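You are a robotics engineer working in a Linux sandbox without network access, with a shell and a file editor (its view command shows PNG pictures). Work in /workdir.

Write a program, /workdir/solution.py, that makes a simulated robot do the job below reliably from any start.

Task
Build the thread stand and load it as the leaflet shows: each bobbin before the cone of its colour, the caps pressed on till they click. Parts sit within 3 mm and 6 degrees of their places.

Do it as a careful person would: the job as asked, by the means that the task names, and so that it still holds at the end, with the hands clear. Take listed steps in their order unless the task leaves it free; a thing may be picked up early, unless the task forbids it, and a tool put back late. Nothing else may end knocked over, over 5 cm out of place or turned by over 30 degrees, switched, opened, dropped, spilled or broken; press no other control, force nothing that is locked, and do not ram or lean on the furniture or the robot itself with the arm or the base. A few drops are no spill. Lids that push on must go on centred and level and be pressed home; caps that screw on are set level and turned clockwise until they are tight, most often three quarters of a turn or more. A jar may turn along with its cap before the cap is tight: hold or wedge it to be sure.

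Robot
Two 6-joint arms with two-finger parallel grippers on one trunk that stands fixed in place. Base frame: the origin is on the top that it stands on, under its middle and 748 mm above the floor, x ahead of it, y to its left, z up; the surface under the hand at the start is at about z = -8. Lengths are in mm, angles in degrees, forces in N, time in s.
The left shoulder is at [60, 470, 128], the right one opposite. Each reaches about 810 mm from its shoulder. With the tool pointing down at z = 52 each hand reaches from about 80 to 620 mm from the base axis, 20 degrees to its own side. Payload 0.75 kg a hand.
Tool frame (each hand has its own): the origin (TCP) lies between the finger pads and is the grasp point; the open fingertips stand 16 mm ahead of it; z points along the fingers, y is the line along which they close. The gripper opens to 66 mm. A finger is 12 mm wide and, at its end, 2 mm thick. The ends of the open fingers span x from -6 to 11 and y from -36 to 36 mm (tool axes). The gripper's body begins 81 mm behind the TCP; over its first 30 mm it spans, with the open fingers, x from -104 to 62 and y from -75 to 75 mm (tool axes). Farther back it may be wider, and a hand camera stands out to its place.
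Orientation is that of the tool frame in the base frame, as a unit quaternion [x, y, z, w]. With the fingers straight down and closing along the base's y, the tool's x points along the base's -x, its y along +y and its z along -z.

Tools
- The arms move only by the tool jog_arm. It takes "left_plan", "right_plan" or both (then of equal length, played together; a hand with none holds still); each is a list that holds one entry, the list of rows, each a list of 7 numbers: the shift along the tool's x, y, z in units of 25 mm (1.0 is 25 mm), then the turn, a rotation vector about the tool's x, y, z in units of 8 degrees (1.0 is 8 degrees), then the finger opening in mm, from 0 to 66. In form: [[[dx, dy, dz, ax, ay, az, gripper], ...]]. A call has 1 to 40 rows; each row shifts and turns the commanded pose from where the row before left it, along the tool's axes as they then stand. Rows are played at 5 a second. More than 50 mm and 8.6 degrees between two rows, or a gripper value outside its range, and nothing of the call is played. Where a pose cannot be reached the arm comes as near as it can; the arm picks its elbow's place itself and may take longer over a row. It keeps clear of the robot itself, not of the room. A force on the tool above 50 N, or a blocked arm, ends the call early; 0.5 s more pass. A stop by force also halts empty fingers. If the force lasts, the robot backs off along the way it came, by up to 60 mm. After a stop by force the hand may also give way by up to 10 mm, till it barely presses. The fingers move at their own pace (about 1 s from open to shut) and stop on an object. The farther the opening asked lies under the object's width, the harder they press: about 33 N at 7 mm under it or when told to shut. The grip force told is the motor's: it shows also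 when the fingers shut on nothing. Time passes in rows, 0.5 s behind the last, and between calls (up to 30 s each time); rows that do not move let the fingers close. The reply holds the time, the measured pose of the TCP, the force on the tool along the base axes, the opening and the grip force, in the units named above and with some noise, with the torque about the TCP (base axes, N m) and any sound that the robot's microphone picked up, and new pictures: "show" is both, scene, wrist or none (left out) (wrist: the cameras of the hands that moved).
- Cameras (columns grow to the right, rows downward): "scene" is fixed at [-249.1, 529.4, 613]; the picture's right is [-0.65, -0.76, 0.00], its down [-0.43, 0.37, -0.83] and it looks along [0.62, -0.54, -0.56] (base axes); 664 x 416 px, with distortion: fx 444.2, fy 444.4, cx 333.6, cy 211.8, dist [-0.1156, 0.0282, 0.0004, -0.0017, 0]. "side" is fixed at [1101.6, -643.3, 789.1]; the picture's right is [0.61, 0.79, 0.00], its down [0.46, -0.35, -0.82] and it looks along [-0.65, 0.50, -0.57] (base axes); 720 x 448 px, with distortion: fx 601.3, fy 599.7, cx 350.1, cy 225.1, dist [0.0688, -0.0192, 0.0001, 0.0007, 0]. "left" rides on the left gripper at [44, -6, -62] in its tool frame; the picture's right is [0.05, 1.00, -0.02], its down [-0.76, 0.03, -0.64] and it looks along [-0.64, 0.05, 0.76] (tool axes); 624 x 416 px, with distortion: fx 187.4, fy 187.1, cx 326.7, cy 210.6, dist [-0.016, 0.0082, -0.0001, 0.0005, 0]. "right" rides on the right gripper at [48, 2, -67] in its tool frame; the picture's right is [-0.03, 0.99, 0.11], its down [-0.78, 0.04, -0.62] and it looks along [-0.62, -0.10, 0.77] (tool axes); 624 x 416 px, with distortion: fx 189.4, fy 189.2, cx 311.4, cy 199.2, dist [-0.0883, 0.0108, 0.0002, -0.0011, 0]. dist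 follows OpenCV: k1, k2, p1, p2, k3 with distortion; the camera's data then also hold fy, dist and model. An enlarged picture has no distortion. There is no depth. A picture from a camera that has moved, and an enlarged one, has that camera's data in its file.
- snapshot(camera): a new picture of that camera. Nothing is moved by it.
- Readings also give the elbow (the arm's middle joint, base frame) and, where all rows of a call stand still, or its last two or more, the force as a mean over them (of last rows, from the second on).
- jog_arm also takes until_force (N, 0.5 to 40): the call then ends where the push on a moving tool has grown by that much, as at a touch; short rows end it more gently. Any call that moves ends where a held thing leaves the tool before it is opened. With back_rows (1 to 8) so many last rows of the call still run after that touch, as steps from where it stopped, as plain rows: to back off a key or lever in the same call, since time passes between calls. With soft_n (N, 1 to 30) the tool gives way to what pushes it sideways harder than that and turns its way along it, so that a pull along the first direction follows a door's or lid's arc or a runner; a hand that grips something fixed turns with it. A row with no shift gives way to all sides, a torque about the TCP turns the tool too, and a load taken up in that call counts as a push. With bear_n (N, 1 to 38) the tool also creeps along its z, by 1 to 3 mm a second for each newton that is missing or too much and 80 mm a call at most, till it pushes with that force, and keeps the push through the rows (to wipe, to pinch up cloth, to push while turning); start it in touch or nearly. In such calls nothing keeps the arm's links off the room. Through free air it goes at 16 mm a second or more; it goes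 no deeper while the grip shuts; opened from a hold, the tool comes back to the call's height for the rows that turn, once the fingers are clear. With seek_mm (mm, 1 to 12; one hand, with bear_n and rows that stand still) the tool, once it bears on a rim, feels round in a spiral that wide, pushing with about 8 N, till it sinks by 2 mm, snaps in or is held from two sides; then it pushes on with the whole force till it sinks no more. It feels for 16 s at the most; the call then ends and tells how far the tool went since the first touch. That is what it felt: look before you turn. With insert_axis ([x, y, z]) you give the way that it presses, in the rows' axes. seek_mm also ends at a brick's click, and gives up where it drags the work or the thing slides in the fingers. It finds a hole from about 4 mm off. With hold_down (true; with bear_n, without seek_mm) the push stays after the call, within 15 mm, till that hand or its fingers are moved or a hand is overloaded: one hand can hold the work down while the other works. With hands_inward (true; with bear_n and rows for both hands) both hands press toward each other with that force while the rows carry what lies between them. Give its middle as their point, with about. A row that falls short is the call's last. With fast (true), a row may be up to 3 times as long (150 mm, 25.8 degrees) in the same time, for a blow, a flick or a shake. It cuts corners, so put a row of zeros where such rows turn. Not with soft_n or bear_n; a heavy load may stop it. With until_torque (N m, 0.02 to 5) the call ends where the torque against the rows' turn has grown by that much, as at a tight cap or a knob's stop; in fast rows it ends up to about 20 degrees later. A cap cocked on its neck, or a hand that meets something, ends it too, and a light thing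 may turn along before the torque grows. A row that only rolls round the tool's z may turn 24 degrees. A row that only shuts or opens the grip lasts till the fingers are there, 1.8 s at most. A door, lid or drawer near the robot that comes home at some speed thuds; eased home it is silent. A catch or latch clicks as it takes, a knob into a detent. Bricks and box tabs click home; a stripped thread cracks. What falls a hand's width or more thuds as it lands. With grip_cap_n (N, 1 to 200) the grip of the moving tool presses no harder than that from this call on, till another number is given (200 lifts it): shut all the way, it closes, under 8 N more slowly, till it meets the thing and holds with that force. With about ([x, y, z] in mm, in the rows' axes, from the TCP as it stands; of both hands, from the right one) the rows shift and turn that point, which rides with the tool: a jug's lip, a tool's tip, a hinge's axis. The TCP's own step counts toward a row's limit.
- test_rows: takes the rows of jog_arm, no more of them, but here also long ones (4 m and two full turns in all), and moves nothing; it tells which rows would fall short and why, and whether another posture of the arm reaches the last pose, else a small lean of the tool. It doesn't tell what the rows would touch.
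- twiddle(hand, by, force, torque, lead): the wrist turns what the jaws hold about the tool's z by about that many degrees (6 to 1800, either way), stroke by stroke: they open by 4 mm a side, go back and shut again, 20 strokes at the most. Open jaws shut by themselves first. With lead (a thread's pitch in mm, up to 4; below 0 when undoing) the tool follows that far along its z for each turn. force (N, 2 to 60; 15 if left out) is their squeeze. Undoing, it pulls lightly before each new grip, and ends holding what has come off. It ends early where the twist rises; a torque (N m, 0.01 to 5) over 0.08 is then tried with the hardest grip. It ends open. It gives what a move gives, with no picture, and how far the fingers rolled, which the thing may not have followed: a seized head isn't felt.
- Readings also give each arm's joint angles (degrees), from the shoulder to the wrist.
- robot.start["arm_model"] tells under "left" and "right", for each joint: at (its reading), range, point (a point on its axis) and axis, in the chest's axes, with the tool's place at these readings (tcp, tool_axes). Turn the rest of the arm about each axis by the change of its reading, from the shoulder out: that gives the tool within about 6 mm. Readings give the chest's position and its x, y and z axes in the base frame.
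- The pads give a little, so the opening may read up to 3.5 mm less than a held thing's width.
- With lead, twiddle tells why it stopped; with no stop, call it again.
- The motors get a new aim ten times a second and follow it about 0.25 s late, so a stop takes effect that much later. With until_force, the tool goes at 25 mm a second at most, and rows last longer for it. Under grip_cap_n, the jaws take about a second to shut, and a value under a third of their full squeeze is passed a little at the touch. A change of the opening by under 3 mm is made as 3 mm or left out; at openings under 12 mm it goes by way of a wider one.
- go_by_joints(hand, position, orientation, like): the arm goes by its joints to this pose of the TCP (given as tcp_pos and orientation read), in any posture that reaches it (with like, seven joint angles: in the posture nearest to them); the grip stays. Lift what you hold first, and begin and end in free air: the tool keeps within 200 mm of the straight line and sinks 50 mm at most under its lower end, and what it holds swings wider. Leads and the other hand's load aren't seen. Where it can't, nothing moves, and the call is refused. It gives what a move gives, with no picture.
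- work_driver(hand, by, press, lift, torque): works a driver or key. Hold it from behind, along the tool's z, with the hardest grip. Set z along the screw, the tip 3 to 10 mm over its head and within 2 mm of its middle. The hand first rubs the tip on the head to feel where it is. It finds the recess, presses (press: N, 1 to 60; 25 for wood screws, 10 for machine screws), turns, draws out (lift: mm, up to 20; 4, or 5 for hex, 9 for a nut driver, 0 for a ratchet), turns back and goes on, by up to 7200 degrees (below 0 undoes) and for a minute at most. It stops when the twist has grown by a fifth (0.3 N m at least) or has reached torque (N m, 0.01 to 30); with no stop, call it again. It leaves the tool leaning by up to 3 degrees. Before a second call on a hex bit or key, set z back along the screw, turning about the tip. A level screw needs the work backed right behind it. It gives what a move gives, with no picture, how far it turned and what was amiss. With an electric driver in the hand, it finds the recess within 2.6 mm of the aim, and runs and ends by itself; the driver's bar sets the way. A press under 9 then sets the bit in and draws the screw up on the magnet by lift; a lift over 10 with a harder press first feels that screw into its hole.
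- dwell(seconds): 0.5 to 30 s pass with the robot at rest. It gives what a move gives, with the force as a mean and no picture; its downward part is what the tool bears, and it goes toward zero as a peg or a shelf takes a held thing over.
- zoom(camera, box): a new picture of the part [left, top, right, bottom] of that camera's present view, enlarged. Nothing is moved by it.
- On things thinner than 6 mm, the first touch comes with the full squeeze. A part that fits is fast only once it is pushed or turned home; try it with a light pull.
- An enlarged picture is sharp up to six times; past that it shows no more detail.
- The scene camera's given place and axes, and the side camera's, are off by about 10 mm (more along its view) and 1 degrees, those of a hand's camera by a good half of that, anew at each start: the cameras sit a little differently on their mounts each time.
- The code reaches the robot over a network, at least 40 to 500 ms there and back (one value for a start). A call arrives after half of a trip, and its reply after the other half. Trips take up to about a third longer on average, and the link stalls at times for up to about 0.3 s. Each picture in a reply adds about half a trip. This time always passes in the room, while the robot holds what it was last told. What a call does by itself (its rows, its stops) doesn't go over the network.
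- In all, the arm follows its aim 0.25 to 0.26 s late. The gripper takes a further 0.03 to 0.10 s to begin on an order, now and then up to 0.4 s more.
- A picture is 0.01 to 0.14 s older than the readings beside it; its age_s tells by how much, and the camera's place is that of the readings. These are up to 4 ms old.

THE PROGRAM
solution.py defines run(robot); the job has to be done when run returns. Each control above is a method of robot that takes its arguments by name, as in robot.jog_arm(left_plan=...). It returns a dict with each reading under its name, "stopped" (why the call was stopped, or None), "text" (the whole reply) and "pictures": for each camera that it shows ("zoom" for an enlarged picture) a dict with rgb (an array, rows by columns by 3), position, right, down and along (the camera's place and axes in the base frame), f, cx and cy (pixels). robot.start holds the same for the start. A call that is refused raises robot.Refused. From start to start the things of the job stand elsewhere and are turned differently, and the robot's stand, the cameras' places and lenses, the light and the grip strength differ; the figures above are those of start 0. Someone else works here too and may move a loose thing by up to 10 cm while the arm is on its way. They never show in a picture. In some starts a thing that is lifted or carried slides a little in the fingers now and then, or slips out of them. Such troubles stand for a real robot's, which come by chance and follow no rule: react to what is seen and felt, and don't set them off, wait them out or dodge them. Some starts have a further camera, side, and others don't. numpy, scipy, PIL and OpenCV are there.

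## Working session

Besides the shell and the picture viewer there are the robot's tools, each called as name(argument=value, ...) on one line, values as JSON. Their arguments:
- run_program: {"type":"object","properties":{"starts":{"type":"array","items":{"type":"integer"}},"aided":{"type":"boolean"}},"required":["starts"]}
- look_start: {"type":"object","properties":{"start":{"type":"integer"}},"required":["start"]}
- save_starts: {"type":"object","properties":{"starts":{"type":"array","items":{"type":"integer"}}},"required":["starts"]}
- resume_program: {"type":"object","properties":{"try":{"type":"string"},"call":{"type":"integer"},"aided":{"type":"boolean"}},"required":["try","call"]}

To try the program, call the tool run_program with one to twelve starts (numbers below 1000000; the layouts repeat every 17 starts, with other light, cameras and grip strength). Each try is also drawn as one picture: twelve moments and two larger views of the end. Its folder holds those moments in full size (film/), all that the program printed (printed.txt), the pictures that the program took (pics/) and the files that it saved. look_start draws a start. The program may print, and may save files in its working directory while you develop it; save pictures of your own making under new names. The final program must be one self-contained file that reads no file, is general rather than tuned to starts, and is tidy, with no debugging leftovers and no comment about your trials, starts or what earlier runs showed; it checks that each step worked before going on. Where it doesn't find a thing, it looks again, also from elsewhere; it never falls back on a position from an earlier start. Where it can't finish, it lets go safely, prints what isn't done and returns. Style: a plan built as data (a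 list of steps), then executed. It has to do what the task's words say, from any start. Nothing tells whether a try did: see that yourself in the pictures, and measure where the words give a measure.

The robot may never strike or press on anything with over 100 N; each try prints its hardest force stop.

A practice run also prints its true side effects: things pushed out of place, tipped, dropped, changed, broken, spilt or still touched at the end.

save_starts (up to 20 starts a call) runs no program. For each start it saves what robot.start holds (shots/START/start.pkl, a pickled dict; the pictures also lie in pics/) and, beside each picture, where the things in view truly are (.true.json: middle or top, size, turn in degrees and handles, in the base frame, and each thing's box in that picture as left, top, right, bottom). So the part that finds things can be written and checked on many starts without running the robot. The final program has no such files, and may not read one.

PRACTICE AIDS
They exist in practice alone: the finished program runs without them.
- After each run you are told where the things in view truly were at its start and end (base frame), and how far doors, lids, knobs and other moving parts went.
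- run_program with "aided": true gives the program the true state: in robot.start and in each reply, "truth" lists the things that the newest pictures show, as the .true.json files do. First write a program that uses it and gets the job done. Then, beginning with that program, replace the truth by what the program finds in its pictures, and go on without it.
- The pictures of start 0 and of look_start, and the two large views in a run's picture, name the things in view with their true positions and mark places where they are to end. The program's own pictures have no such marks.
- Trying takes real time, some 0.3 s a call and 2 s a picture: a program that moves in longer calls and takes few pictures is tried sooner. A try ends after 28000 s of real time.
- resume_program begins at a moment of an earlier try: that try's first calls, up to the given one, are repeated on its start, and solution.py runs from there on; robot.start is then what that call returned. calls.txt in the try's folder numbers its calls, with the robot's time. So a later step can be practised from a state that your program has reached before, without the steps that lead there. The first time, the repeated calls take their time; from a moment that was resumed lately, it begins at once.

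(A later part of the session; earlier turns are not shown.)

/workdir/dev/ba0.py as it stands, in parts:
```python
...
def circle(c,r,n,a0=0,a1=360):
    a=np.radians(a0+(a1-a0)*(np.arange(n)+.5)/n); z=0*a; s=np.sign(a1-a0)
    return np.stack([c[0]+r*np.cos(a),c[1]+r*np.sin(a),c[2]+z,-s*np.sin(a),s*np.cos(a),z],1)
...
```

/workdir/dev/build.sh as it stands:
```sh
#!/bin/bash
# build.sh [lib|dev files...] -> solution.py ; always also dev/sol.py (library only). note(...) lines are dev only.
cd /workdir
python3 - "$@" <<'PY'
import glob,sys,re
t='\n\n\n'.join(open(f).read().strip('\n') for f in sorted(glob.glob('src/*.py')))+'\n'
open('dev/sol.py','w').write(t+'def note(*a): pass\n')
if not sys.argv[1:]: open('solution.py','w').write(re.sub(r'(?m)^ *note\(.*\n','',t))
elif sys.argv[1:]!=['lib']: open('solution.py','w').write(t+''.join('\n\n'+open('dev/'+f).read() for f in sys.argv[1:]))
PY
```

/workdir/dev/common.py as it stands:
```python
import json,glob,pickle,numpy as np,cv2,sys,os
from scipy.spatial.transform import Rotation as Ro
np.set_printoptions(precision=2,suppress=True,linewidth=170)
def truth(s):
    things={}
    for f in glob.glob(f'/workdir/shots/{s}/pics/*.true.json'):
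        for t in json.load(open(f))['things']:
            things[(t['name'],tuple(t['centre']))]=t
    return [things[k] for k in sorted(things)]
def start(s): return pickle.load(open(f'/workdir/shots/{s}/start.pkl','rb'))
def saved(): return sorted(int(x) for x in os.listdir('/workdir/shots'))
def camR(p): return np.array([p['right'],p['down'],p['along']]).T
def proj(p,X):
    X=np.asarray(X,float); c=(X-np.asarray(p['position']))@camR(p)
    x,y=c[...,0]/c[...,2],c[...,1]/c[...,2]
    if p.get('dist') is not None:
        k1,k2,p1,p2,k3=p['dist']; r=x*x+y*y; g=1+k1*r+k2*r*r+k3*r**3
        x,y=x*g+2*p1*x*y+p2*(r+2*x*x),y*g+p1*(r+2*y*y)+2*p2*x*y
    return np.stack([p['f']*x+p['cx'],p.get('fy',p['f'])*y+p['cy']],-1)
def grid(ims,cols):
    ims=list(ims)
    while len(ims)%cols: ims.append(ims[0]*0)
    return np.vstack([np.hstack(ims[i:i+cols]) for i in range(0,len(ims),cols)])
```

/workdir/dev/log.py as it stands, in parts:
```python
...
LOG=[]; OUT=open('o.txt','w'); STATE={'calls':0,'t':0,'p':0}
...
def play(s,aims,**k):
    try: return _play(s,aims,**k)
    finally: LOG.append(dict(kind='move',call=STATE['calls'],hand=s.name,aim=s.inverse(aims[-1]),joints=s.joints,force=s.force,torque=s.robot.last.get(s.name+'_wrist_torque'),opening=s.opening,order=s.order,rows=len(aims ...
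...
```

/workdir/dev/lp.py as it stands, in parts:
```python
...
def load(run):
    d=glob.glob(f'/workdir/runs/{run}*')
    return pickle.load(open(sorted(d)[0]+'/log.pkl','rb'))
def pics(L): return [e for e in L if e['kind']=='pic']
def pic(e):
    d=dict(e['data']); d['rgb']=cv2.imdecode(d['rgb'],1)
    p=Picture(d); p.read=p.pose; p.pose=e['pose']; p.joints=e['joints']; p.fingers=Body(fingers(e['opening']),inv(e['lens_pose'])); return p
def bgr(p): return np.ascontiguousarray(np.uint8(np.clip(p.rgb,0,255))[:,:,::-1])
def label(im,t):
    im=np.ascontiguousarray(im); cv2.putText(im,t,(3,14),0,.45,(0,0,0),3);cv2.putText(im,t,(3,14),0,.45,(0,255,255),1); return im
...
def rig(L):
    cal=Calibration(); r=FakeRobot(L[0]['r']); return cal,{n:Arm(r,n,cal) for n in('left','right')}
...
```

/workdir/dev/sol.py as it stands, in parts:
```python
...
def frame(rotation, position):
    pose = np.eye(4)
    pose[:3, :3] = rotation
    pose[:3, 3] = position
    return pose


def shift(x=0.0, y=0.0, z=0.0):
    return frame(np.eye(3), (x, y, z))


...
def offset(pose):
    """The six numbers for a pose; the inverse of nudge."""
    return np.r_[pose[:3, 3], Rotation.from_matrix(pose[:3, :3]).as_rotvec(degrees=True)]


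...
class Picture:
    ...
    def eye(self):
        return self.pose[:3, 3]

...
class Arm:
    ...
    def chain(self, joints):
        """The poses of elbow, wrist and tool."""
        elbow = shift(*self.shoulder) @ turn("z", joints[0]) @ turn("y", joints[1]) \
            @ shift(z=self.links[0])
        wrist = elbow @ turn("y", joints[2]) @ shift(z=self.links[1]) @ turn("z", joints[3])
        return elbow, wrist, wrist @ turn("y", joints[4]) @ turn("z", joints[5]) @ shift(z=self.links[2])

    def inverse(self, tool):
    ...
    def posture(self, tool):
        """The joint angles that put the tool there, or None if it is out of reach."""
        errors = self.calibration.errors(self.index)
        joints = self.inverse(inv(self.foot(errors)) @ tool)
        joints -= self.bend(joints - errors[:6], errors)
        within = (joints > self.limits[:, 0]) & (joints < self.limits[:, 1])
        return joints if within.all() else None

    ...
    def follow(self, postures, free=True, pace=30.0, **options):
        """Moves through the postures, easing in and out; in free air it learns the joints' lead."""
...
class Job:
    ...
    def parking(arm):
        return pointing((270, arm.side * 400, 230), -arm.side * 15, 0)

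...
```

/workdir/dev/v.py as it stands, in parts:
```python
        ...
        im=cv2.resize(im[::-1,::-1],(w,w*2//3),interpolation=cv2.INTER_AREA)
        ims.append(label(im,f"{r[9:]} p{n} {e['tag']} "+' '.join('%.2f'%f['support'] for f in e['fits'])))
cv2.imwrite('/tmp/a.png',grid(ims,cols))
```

View /tmp/a.png

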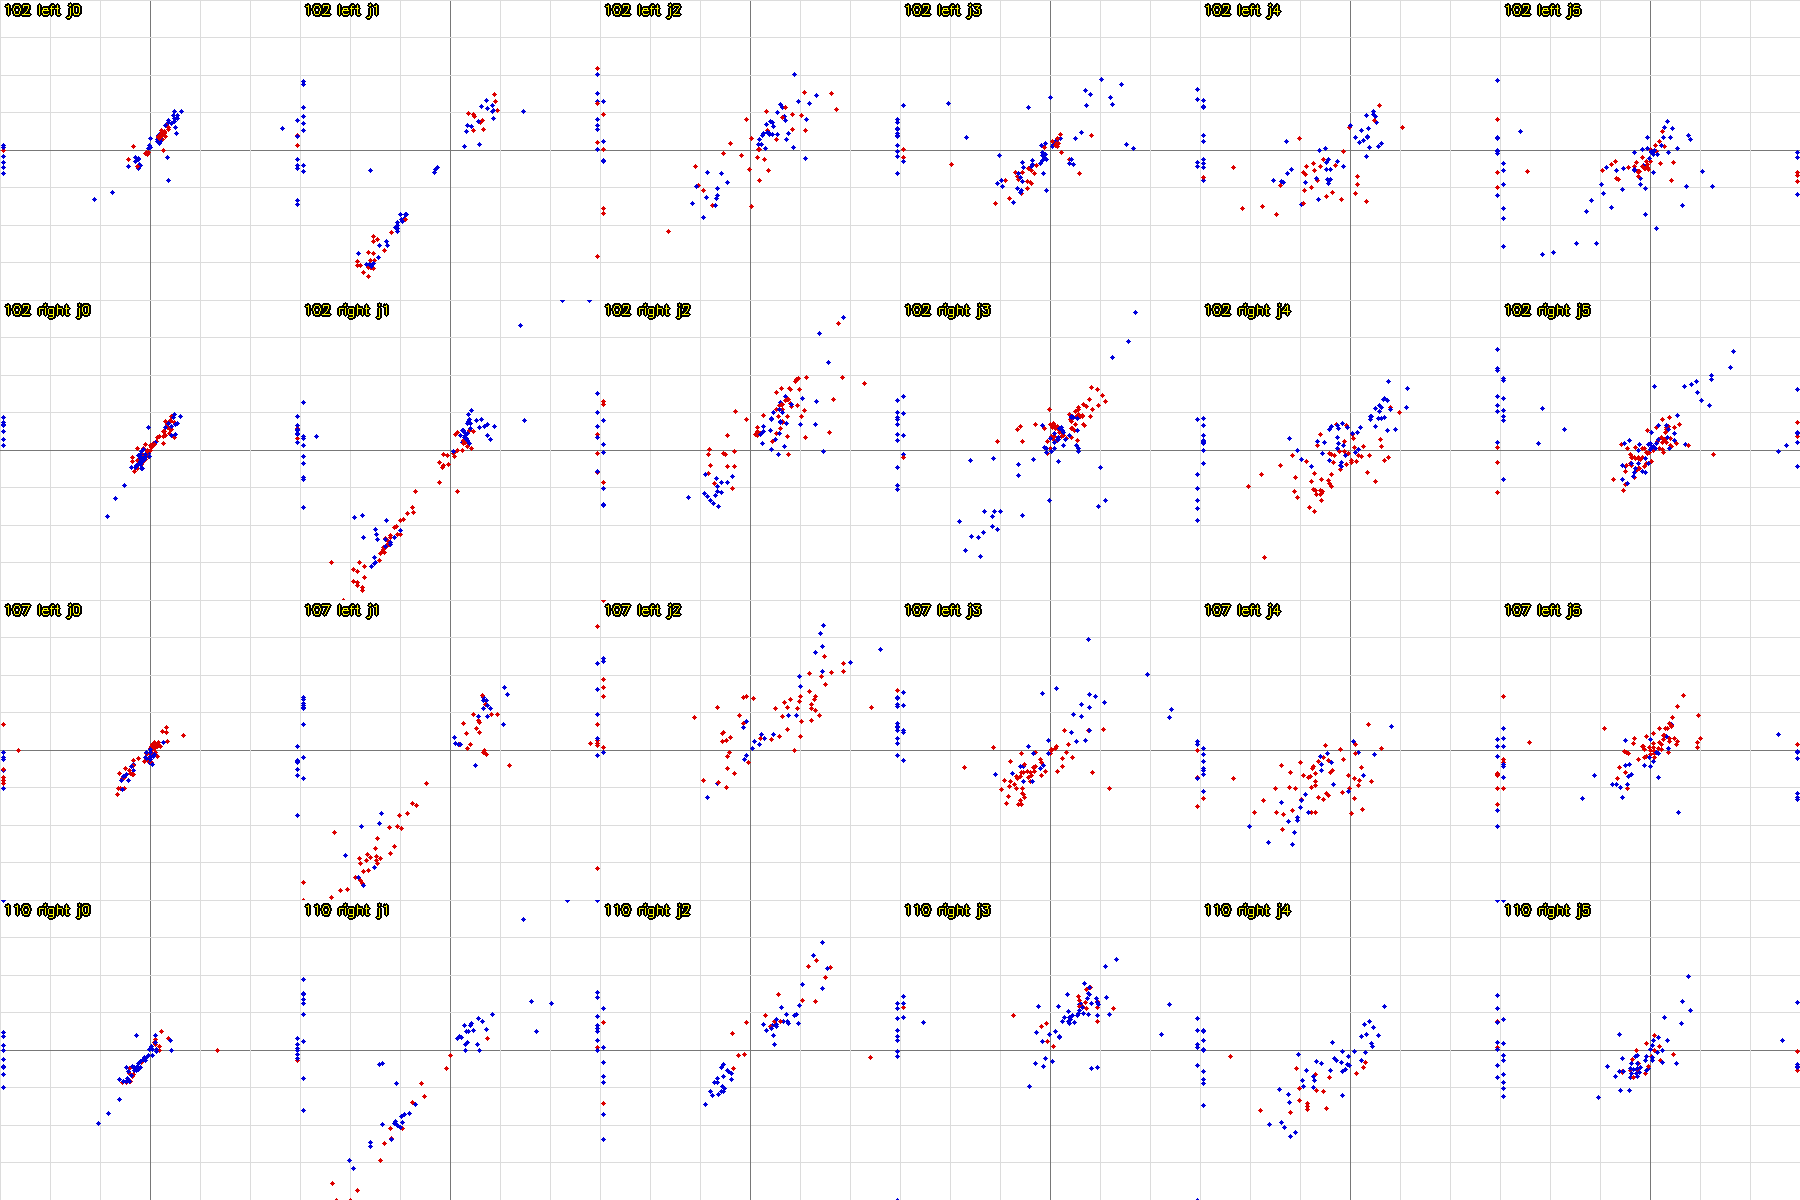

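```bash
cd /workdir/dev && cat > e3.py <<'EOF'
def _run(robot):
    job=Job(robot); a=job.arms[0]; R=[]
    job.arms[1].follow([job.arms[1].posture(job.parking(job.arms[1]))])
    def rec(tag):
        z=robot.last; R.append((tag,a.aim.copy(),z['left_tcp_pos'],z['left_orientation'],z['left_joint angles'],z['left_contact_force'],z['time']))
    q=np.array([-60,42,52,0,65,0.]); a.follow([q]); rec('go')
    for k in range(5): a.play([a.aim]); rec('zero')
    for k in range(2): robot.dwell(seconds=1); rec('dwell')
    for d in (.01,.1,.3,1):
        for k in range(8): a.play([shift(z=-d)@a.aim]); rec('z%g'%d)
    for k in range(8): p=shift(z=-1)@a.aim; a.play([p,p,p,p]); rec('z1hold')
    for k in range(8): a.play([shift(z=-.1*i)@a.aim for i in range(1,11)]); rec('z1slow')
    for j in (0,3,4):
        for s in (1,-1):
            for k in range(9): q=a.inverse(a.aim); q[j]+=s*(.05 if j==0 else .15); a.play([a.chain(q)[2]]); rec('j%d'%j)
    for k in range(3):
        robot.go_by_joints(hand='left',position=a.aim[:3,3].tolist(),orientation=Rotation.from_matrix(a.aim[:3,:3]).as_quat().tolist()); rec('gbj')
        a.play([a.aim]); rec('zero')
    LOG.append(dict(kind='R',R=R))
EOF
./build.sh log.py e3.py
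```

```text
(no output)
```

run_program(starts=[107], aided=true)

```text
start 107: the program ran to its end; ended at 152 s after 117 calls; force stops 0; side effects: none; picture: runs/014_start107/film.png
truly, at the start (base frame, mm): thread stand base middle [338.0, -17.0, 41.0], turned -89.0 degrees; spool pin middle [449.0, 282.0, 51.0], turned -58.0 degrees; red thread cone middle [418.0, -219.0, 31.0], turned -89.0 degrees; red bobbin middle [263.0, -234.0, 5.0], turned -29.0 degrees; spool pin middle [435.0, 374.0, 41.0], turned 121.0 degrees; yellow thread cone middle [416.0, -300.0, 31.0], turned 124.0 degrees; yellow bobbin middle [240.0, -350.0, 5.0], turned -166.0 degrees; spool pin middle [346.0, 188.0, 48.0], turned 136.0 degrees; green thread cone middle [531.0, -259.0, 25.0], turned 76.0 degrees; green bobbin middle [220.0, -254.0, 5.0], turned 21.0 degrees; spool pin middle [408.0, 189.0, 48.0], turned -160.0 degrees; blue thread cone middle [345.0, -245.0, 31.0], turned -44.0 degrees; blue bobbin middle [321.0, -348.0, 5.0], turned -31.0 degrees; mast rod middle [375.0, 309.0, 49.0], turned -69.0 degrees; thread guide bar middle [219.0, -20.0, 6.0], turned -89.0 degrees; spool cap middle [208.0, 313.0, 9.0], turned -113.0 degrees
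truly, at the end (base frame, mm): thread stand base middle [338.0, -17.0, 41.0], turned -89.0 degrees; spool pin middle [449.0, 282.0, 51.0], turned -58.0 degrees; red thread cone middle [418.0, -219.0, 31.0], turned -89.0 degrees; red bobbin middle [263.0, -234.0, 5.0], turned -29.0 degrees; spool pin middle [435.0, 374.0, 41.0], turned 121.0 degrees; yellow thread cone middle [416.0, -300.0, 31.0], turned 124.0 degrees; yellow bobbin middle [240.0, -350.0, 5.0], turned -166.0 degrees; spool pin middle [346.0, 188.0, 48.0], turned 136.0 degrees; green thread cone middle [531.0, -259.0, 25.0], turned 76.0 degrees; green bobbin middle [220.0, -254.0, 5.0], turned 21.0 degrees; spool pin middle [408.0, 189.0, 48.0], turned -160.0 degrees; blue thread cone middle [345.0, -245.0, 31.0], turned -44.0 degrees; blue bobbin middle [321.0, -348.0, 5.0], turned -31.0 degrees; mast rod middle [375.0, 309.0, 49.0], turned -69.0 degrees; thread guide bar middle [219.0, -20.0, 6.0], turned -89.0 degrees; spool cap middle [208.0, 313.0, 9.0], turned -113.0 degrees
```

```bash
cd /workdir/dev && cat > m3.py <<'EOF'
from lp import *
L=load('014'); R=L[-1]['R']; cal,A=rig(L); a=A['left']; print(R[0][2:5])
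f=lambda v,n=1:' '.join('%5.*f'%(n,x) for x in v)
for t,aim,p,o,j,F,tm in R:
    P=frame(Ro.from_quat(o).as_matrix(),p); j=np.array(j)
    print(t.ljust(6),f(P[:3,3]-aim[:3,3]),'|',f(a.inverse(P)-a.inverse(aim)))
EOF
python3 m3.py | awk 'NR<=66 || NR%2==0 || NR>110'
```

```text
([348.7, -27.7, 147.6], [0.495, 0.85, -0.086, 0.157], [60.0, 31.1, 0.0, 62.7, -0.4, 65.7, -0.3])
go       0.2   3.4   0.1 |   0.1  -0.1  -0.1   0.2   0.9  -0.1
zero     0.2   3.4   0.1 |   0.1  -0.1  -0.1   0.2   0.9  -0.1
zero     0.2   3.4   0.1 |   0.1  -0.1  -0.1   0.2   0.9  -0.1
zero     0.2   3.4   0.1 |   0.1  -0.1  -0.1   0.2   0.9  -0.1
zero     0.2   3.4   0.1 |   0.1  -0.1  -0.1   0.2   0.9  -0.1
zero     0.2   3.4   0.1 |   0.1  -0.1  -0.1   0.2   0.9  -0.1
dwell    0.2   3.4   0.1 |   0.1  -0.1  -0.1   0.2   0.9  -0.1
dwell    0.2   3.4   0.1 |   0.1  -0.1  -0.1   0.2   0.9  -0.1
z0.01    0.2   3.4   0.1 |   0.1  -0.1  -0.1   0.2   0.9  -0.1
z0.01    0.2   3.4   0.1 |   0.1  -0.1  -0.1   0.2   0.9  -0.1
z0.01    0.2   3.4   0.2 |   0.1  -0.1  -0.1   0.2   0.9  -0.1
z0.01    0.2   3.4   0.2 |   0.1  -0.1  -0.1   0.2   0.9  -0.1
z0.01    0.2   3.4   0.2 |   0.1  -0.1  -0.1   0.2   0.9  -0.1
z0.01    0.2   3.4   0.2 |   0.1  -0.1  -0.1   0.2   0.9  -0.1
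z0.01    0.2   3.4   0.2 |   0.1  -0.1  -0.1   0.2   0.9  -0.1
z0.01    0.2   3.4   0.2 |   0.1  -0.1  -0.1   0.2   0.9  -0.1
z0.1     0.2   3.4   0.3 |   0.1  -0.1  -0.1   0.2   1.0  -0.1
z0.1     0.5   3.1   0.0 |   0.1   0.0  -0.2   0.2   1.0  -0.1
z0.1     0.5   3.1   0.1 |   0.1   0.0  -0.2   0.2   1.0  -0.1
z0.1     0.6   2.6  -0.5 |   0.1   0.1  -0.3   0.2   1.0  -0.1
z0.1     0.6   2.6  -0.4 |   0.1   0.1  -0.3   0.2   1.0  -0.1
z0.1     0.6   2.6  -0.3 |   0.1   0.1  -0.3   0.2   1.0  -0.1
z0.1     0.6   2.6  -0.2 |   0.1   0.1  -0.4   0.2   1.0  -0.1
z0.1     0.6   2.6  -0.1 |   0.1   0.1  -0.4   0.2   1.0  -0.1
z0.3     0.6   2.6   0.2 |   0.1   0.1  -0.4   0.2   1.1  -0.1
z0.3     0.9   2.2   0.7 |   0.2  -0.0  -0.2   0.1   0.7  -0.1
z0.3     0.9   2.1   0.6 |   0.1   0.1  -0.5   0.2   1.0  -0.1
z0.3     0.9   2.1   0.9 |   0.1   0.1  -0.5   0.2   1.0  -0.1
z0.3     0.9   2.1   1.2 |   0.1   0.1  -0.6   0.2   1.1  -0.1
z0.3     1.3   1.7   1.4 |   0.1   0.1  -0.5   0.2   0.8  -0.1
z0.3     1.3   1.7   1.7 |   0.1   0.1  -0.5   0.2   0.8  -0.1
z0.3     1.4   1.5   2.1 |   0.1   0.1  -0.7   0.2   0.9  -0.1
z1       1.6   1.2   3.2 |   0.2   0.0  -0.7   0.1   0.9  -0.1
z1       2.0   0.4   4.6 |   0.2   0.1  -1.1   0.1   1.0  -0.1
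z1       1.9   0.3   4.0 |   0.1   0.0  -0.8   0.2   0.7  -0.1
z1       1.9   0.3   4.9 |   0.1   0.0  -1.0   0.2   0.9  -0.1
z1       2.0   0.4   4.9 |   0.1   0.0  -0.9   0.2   0.9  -0.1
z1       2.0   0.4   5.9 |   0.1  -0.0  -1.1   0.2   1.0  -0.1
z1       2.0   0.5   6.1 |   0.1  -0.0  -1.1   0.2   1.1  -0.1
z1       2.3   0.2   6.4 |   0.2  -0.1  -1.1   0.1   0.9  -0.1
z1hold   2.2   0.2   6.2 |   0.2  -0.1  -1.0   0.1   0.9  -0.1
z1hold   2.3   0.4   6.1 |   0.2  -0.1  -0.9   0.1   0.8  -0.1
z1hold   1.7   1.1   4.5 |   0.2  -0.1  -0.7   0.1   0.8  -0.1
z1hold   1.7   1.1   4.4 |   0.2  -0.1  -0.7   0.1   0.8  -0.1
z1hold   1.7   1.0   5.1 |   0.2  -0.1  -0.8   0.1   0.9  -0.1
z1hold   1.5   1.0   4.9 |   0.2  -0.1  -0.7   0.1   0.9  -0.1
z1hold   1.8   1.2   5.2 |   0.2  -0.1  -0.8   0.1   0.9  -0.0
z1hold   2.1   0.3   6.5 |   0.2  -0.1  -0.9   0.1   0.9  -0.1
z1slow   2.0   0.2   4.4 |   0.1   0.0  -0.9   0.2   0.8  -0.1
z1slow   2.0   0.2   5.1 |   0.1   0.0  -1.0   0.2   0.9  -0.0
z1slow   2.2  -0.1   4.4 |   0.2   0.1  -0.9   0.0   0.8   0.1
z1slow   2.4  -0.1   4.8 |   0.2   0.1  -1.1   0.1   0.9   0.0
z1slow   2.7  -0.5   5.6 |   0.2   0.2  -1.3   0.0   1.1   0.1
z1slow   2.7  -0.3   3.1 |   0.2   0.4  -1.3   0.1   1.1   0.0
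z1slow   2.9  -0.8   4.3 |   0.2   0.4  -1.6   0.2   1.3  -0.0
z1slow   3.0  -1.4   5.1 |   0.1   0.4  -1.7   0.1   1.2  -0.0
j0       2.6  -1.6   5.1 |   0.1   0.4  -1.7   0.1   1.2  -0.0
j0       2.9  -2.5   5.0 |   0.1   0.4  -1.6   0.1   0.9   0.1
j0       2.0  -2.4   4.1 |  -0.0   0.5  -1.6   0.2   0.9  -0.0
j0       1.6  -2.7   3.9 |  -0.1   0.5  -1.5   0.2   0.9  -0.0
j0       1.2  -3.0   4.0 |  -0.1   0.5  -1.5   0.2   0.9  -0.0
j0       0.7  -3.2   3.9 |  -0.2   0.5  -1.5   0.2   0.9  -0.0
j0       0.4  -3.4   3.9 |  -0.2   0.5  -1.5   0.2   0.9   0.0
j0      -0.0  -3.6   3.9 |  -0.2   0.5  -1.5   0.2   0.9   0.0
j0       0.1  -4.1   4.2 |  -0.3   0.5  -1.6   0.3   0.8  -0.3
j0       1.1  -3.2   3.0 |  -0.2   0.5  -1.3   0.3   0.6  -0.3
j0       2.2  -2.6   2.9 |  -0.1   0.5  -1.4   0.5   0.7  -0.5
j0       3.0  -1.9   2.9 |   0.0   0.5  -1.3   0.4   0.7  -0.1
j0       3.3  -1.8   2.9 |   0.1   0.5  -1.4   0.4   0.7  -0.2
j3       3.4  -1.8   2.9 |   0.1   0.5  -1.4   0.3   0.7  -0.2
j3       2.6  -2.3   2.9 |   0.1   0.5  -1.4  -0.0   0.7  -0.2
j3       2.7  -2.0   3.2 |   0.1   0.4  -1.3   0.1   0.6  -0.1
j3       3.5  -1.7   3.2 |   0.1   0.5  -1.4   0.4   0.7  -0.3
j3       2.7  -2.1   3.1 |   0.1   0.5  -1.4   0.1   0.7  -0.3
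j3       3.5  -1.7   3.2 |   0.1   0.5  -1.4   0.4   0.7  -0.3
j3       3.1  -1.6   3.1 |   0.1   0.4  -1.2   0.2   0.5   0.3
j3       3.4  -1.5   3.1 |   0.1   0.4  -1.2   0.3   0.6   0.4
j3       3.6  -1.4   3.0 |   0.1   0.5  -1.3   0.5   0.7   0.2
j4       3.5  -2.0   3.0 |   0.1   0.5  -1.3   0.5   0.5   0.1
j4       2.7  -1.9   2.9 |   0.1   0.4  -1.2   0.2   0.6   0.1
j4       2.5  -1.6   2.6 |   0.1   0.5  -1.4   0.2   0.9   0.2
j4       2.9  -2.4   3.0 |   0.1   0.5  -1.4   0.2   0.6   0.2
j4       2.7  -2.0   2.7 |   0.1   0.5  -1.4   0.0   0.8   0.3
j4       2.1  -1.0   0.6 |   0.1   0.7  -1.5   0.0   1.2   0.3
j4       1.9  -0.0   0.2 |   0.1   0.8  -1.6   0.1   1.6   0.2
j4       1.9  -1.3   0.5 |   0.1   0.7  -1.4   0.0   1.0   0.2
j4       1.9  -0.8   0.3 |   0.1   0.7  -1.3   0.0   1.0   0.2
j4       1.7  -0.4   0.6 |   0.1   0.7  -1.4   0.1   1.4   0.1
gbj      0.1   0.9  -6.3 |   0.1   0.6   0.0  -0.1   0.2   0.0
zero     0.0   1.3  -7.0 |   0.1   0.7  -0.0  -0.2   0.3   0.1
gbj      0.0   1.3  -7.0 |   0.1   0.7  -0.0  -0.2   0.3   0.1
zero     0.0   1.3  -7.0 |   0.1   0.7  -0.0  -0.2   0.3   0.1
gbj      0.0   1.3  -7.0 |   0.1   0.7  -0.0  -0.2   0.3   0.1
zero     0.0   1.3  -7.1 |   0.1   0.7   0.0  -0.2   0.3   0.1
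```

```bash
cd /workdir/dev && cat > m4.py <<'EOF'
from lp import *
KP=np.array([43,265,227,78,37,10.4])
def jac(a,q):
    P=a.chain(q)[2]; J=[]
    for t in np.degrees(1e-4*np.eye(6)):
        Q=a.chain(q+t)[2]; J.append(np.r_[(Q[:3,3]-P[:3,3])/1e3,np.radians(offset(frame(Q[:3,:3]@P[:3,:3].T,0))[3:])]/1e-4)
    return np.array(J)
f=lambda v,n=1:' '.join('%4.*f'%(n,x) for x in v)
if __name__=='__main__':
    L=load('014'); cal,A=rig(L); a=A['left']
    M=[e for e in L if e['kind']=='move' and e['hand']=='left']
    for k,e in enumerate(M):
        if k%4 and k<len(M)-3: continue
        tau=jac(a,e['joints'])@np.r_[e['force'],e['torque']]
        print(k,f(e['joints']-e['aim']),'|',f(tau),'|',f(e['force']),f(e['torque'],2))
EOF
python3 m4.py; python3 - <<'EOF'
import pickle
L=pickle.load(open('/workdir/runs/014_start107/log.pkl','rb'))
print([k for k in L[0]['r']])
EOF
```

```text
0  0.1 -0.1 -0.1  0.2  0.9 -0.1 | -0.4  0.7  2.0 -0.1  1.5  0.0 | -4.0  5.6 -1.2 0.14 0.04 -0.02
4  0.1 -0.1 -0.1  0.2  0.9 -0.1 | -0.4  1.1  2.1 -0.1  1.4 -0.0 | -3.7  5.0 -2.0 0.10 0.05 0.01
8  0.1 -0.1 -0.1  0.2  0.9 -0.1 | -0.3  1.3  2.5 -0.1  1.6 -0.0 | -4.2  6.0 -2.2 0.12 0.05 0.01
12  0.1 -0.1 -0.1  0.2  0.9 -0.1 | -0.4  0.5  1.7 -0.1  1.3  0.0 | -3.6  5.0 -0.9 0.11 0.02 -0.03
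16  0.1  0.0 -0.2  0.2  1.0 -0.1 | -0.0  0.8  2.1 -0.0  1.5 -0.0 | -3.6  5.9 -1.4 0.11 0.04 0.04
20  0.1  0.1 -0.4  0.2  1.0 -0.1 |  0.5  0.8  2.0  0.1  1.4  0.0 | -2.5  6.1 -1.3 0.10 0.09 -0.01
24  0.1  0.1 -0.5  0.2  1.0 -0.1 |  0.3  0.3  1.4  0.1  1.2 -0.0 | -2.3  4.9 -0.4 0.10 0.08 0.00
28  0.1  0.1 -0.5  0.2  0.8 -0.1 |  0.2 -0.0  0.9  0.1  0.9  0.0 | -1.8  3.7  0.1 0.10 0.05 0.00
32  0.1  0.0 -0.8  0.2  0.7 -0.1 |  0.2 -1.1 -1.0  0.2 -0.3  0.0 |  1.1 -1.0  2.2 0.17 0.01 -0.02
36  0.1 -0.0 -1.1  0.2  1.1 -0.1 |  0.1 -1.0 -1.2  0.0 -0.5  0.0 |  1.5 -2.2  2.0 0.11 0.05 0.00
40  0.2 -0.1 -0.7  0.1  0.8 -0.1 |  0.3 -0.8 -0.7  0.1 -0.2  0.0 |  1.1 -0.9  1.7 0.16 0.06 0.00
44  0.2 -0.1 -0.8  0.1  0.9 -0.0 | -0.6 -0.4  0.2 -0.2  0.4  0.0 | -1.8  0.9  0.9 0.13 0.07 0.00
48  0.2  0.1 -0.9  0.0  0.8  0.1 | -0.2 -0.8 -0.8 -0.1 -0.3 -0.0 |  0.4 -1.5  1.6 0.10 0.11 0.00
52  0.2  0.4 -1.6  0.2  1.3 -0.0 | -0.3 -0.1  0.1 -0.1  0.2 -0.0 | -0.9  0.4  0.4 0.11 0.04 0.01
56 -0.0  0.5 -1.6  0.2  0.9 -0.0 | -0.0 -1.4 -1.1 -0.0 -0.3 -0.0 |  0.6 -1.1  2.6 0.12 0.08 0.01
60 -0.2  0.5 -1.5  0.2  0.9  0.0 | -0.5  0.1  0.3 -0.1  0.2  0.0 | -1.3  0.7 -0.2 -0.01 0.00 -0.02
64 -0.2  0.5 -1.3  0.3  0.6 -0.3 |  0.1 -0.9 -1.2 -0.0 -0.5 -0.0 |  1.5 -2.4  1.8 0.07 0.12 0.01
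68  0.0  0.5 -1.3  0.4  0.7 -0.1 | -0.1 -0.9 -0.6  0.0 -0.1  0.0 |  0.0 -0.2  1.7 0.06 0.01 -0.01
72  0.1  0.5 -1.4  0.3  0.7 -0.2 | -0.2 -0.2  0.2 -0.1  0.2 -0.0 | -1.0  1.0  0.4 -0.02 0.02 0.00
76  0.1  0.4 -1.3  0.1  0.6 -0.1 |  0.6 -0.3 -0.1  0.1  0.1 -0.1 |  0.5  0.9  0.5 -0.02 0.04 0.05
80  0.1  0.5 -1.4  0.1  0.7 -0.3 | -0.2 -0.7 -0.1 -0.1  0.2 -0.0 | -1.1  1.0  1.2 0.01 0.06 0.01
84  0.1  0.4 -1.2  0.2  0.5  0.3 |  0.1 -0.6 -0.1  0.0  0.2  0.0 | -0.6  1.2  1.1 0.06 0.00 0.00
88  0.1  0.5 -1.3  0.5  0.7  0.2 |  0.1 -0.4 -0.2  0.1 -0.0  0.0 |  0.0  0.4  0.6 0.01 -0.10 -0.01
92  0.1  0.4 -1.2  0.2  0.6  0.1 | -0.4  0.2  0.5 -0.1  0.3 -0.0 | -1.5  1.1 -0.4 -0.03 -0.05 0.03
96  0.1  0.5 -1.4  0.2  0.6  0.2 | -0.1 -0.1  0.3 -0.1  0.3 -0.0 | -1.1  1.5  0.2 -0.02 0.03 0.00
100  0.1  0.7 -1.5  0.0  1.2  0.3 |  0.1  1.0  2.1  0.0  1.3 -0.0 | -3.3  6.0 -1.8 -0.10 -0.07 0.01
104  0.1  0.7 -1.4  0.0  1.0  0.2 |  0.2 -0.3  0.0  0.1  0.2  0.0 | -0.2  0.8  0.8 0.14 -0.01 0.02
108  0.1  0.7 -0.0 -0.2  0.3  0.1 |  0.1 -1.2 -1.2  0.1 -0.4 -0.0 |  1.1 -1.7  2.3 0.15 0.02 0.03
109  0.1  0.7 -0.0 -0.2  0.3  0.1 |  0.5 -1.0 -1.2  0.2 -0.5  0.0 |  2.1 -2.0  1.9 0.10 0.05 -0.02
110  0.1  0.7  0.0 -0.2  0.3  0.1 | -0.5 -1.1 -1.1 -0.1 -0.4  0.0 |  0.3 -2.1  2.1 0.12 0.04 -0.04
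['stopped', 'text', 'time', 'left_tcp_pos', 'left_orientation', 'left_contact_force', 'left_wrist_torque', 'left_width', 'left_grasp_force', 'left_joint angles', 'left_elbow', 'right_tcp_pos', 'right_orientation', 'right_contact_force', 'right_wrist_torque', 'right_width', 'right_grasp_force', 'right_joint angles', 'right_elbow', 'chest position', 'chest axes', 'truth', 'pictures', 'arm_model']
```

```bash
cd /workdir/dev
cat > v2.py <<'EOF'
# crops around a logged fit: v2.py cols width fitindex run:no,..
from lp import *
cols,w,fi=map(int,sys.argv[1:4]); ims=[]
for arg in sys.argv[4:]:
    r,nos=arg.split(':'); r=r.replace('/','_start') ; E=pics(load(r))
    for n in nos.split(','):
        e=E[int(n)]; im=bgr(pic(e)); px=e['fits'][fi]['px']; c=(px.min(0)+px.max(0))/2; k=w/(np.ptp(px,axis=0).max()*1.25)
        M=np.array([[-k,0,w/2+k*c[0]],[0,-k,w/2+k*c[1]]]); im=cv2.warpAffine(im,M,(w,w),flags=cv2.INTER_CUBIC); im=np.uint8(255*(im/255.)**.7)
        for u,v in px@M[:,:2].T+M[:,2]: cv2.circle(im,(int(u*16),int(v*16)),22,(255,255,0),-1,cv2.LINE_AA,4)
        ims.append(label(im,f"{r[9:]} p{n}"))
cv2.imwrite('/tmp/a.png',grid(ims,cols))
EOF
python3 v2.py 4 420 0 013/102:22,26,27 013/107:30,34 013/110:22,26,28
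```

```text
(no output)
```

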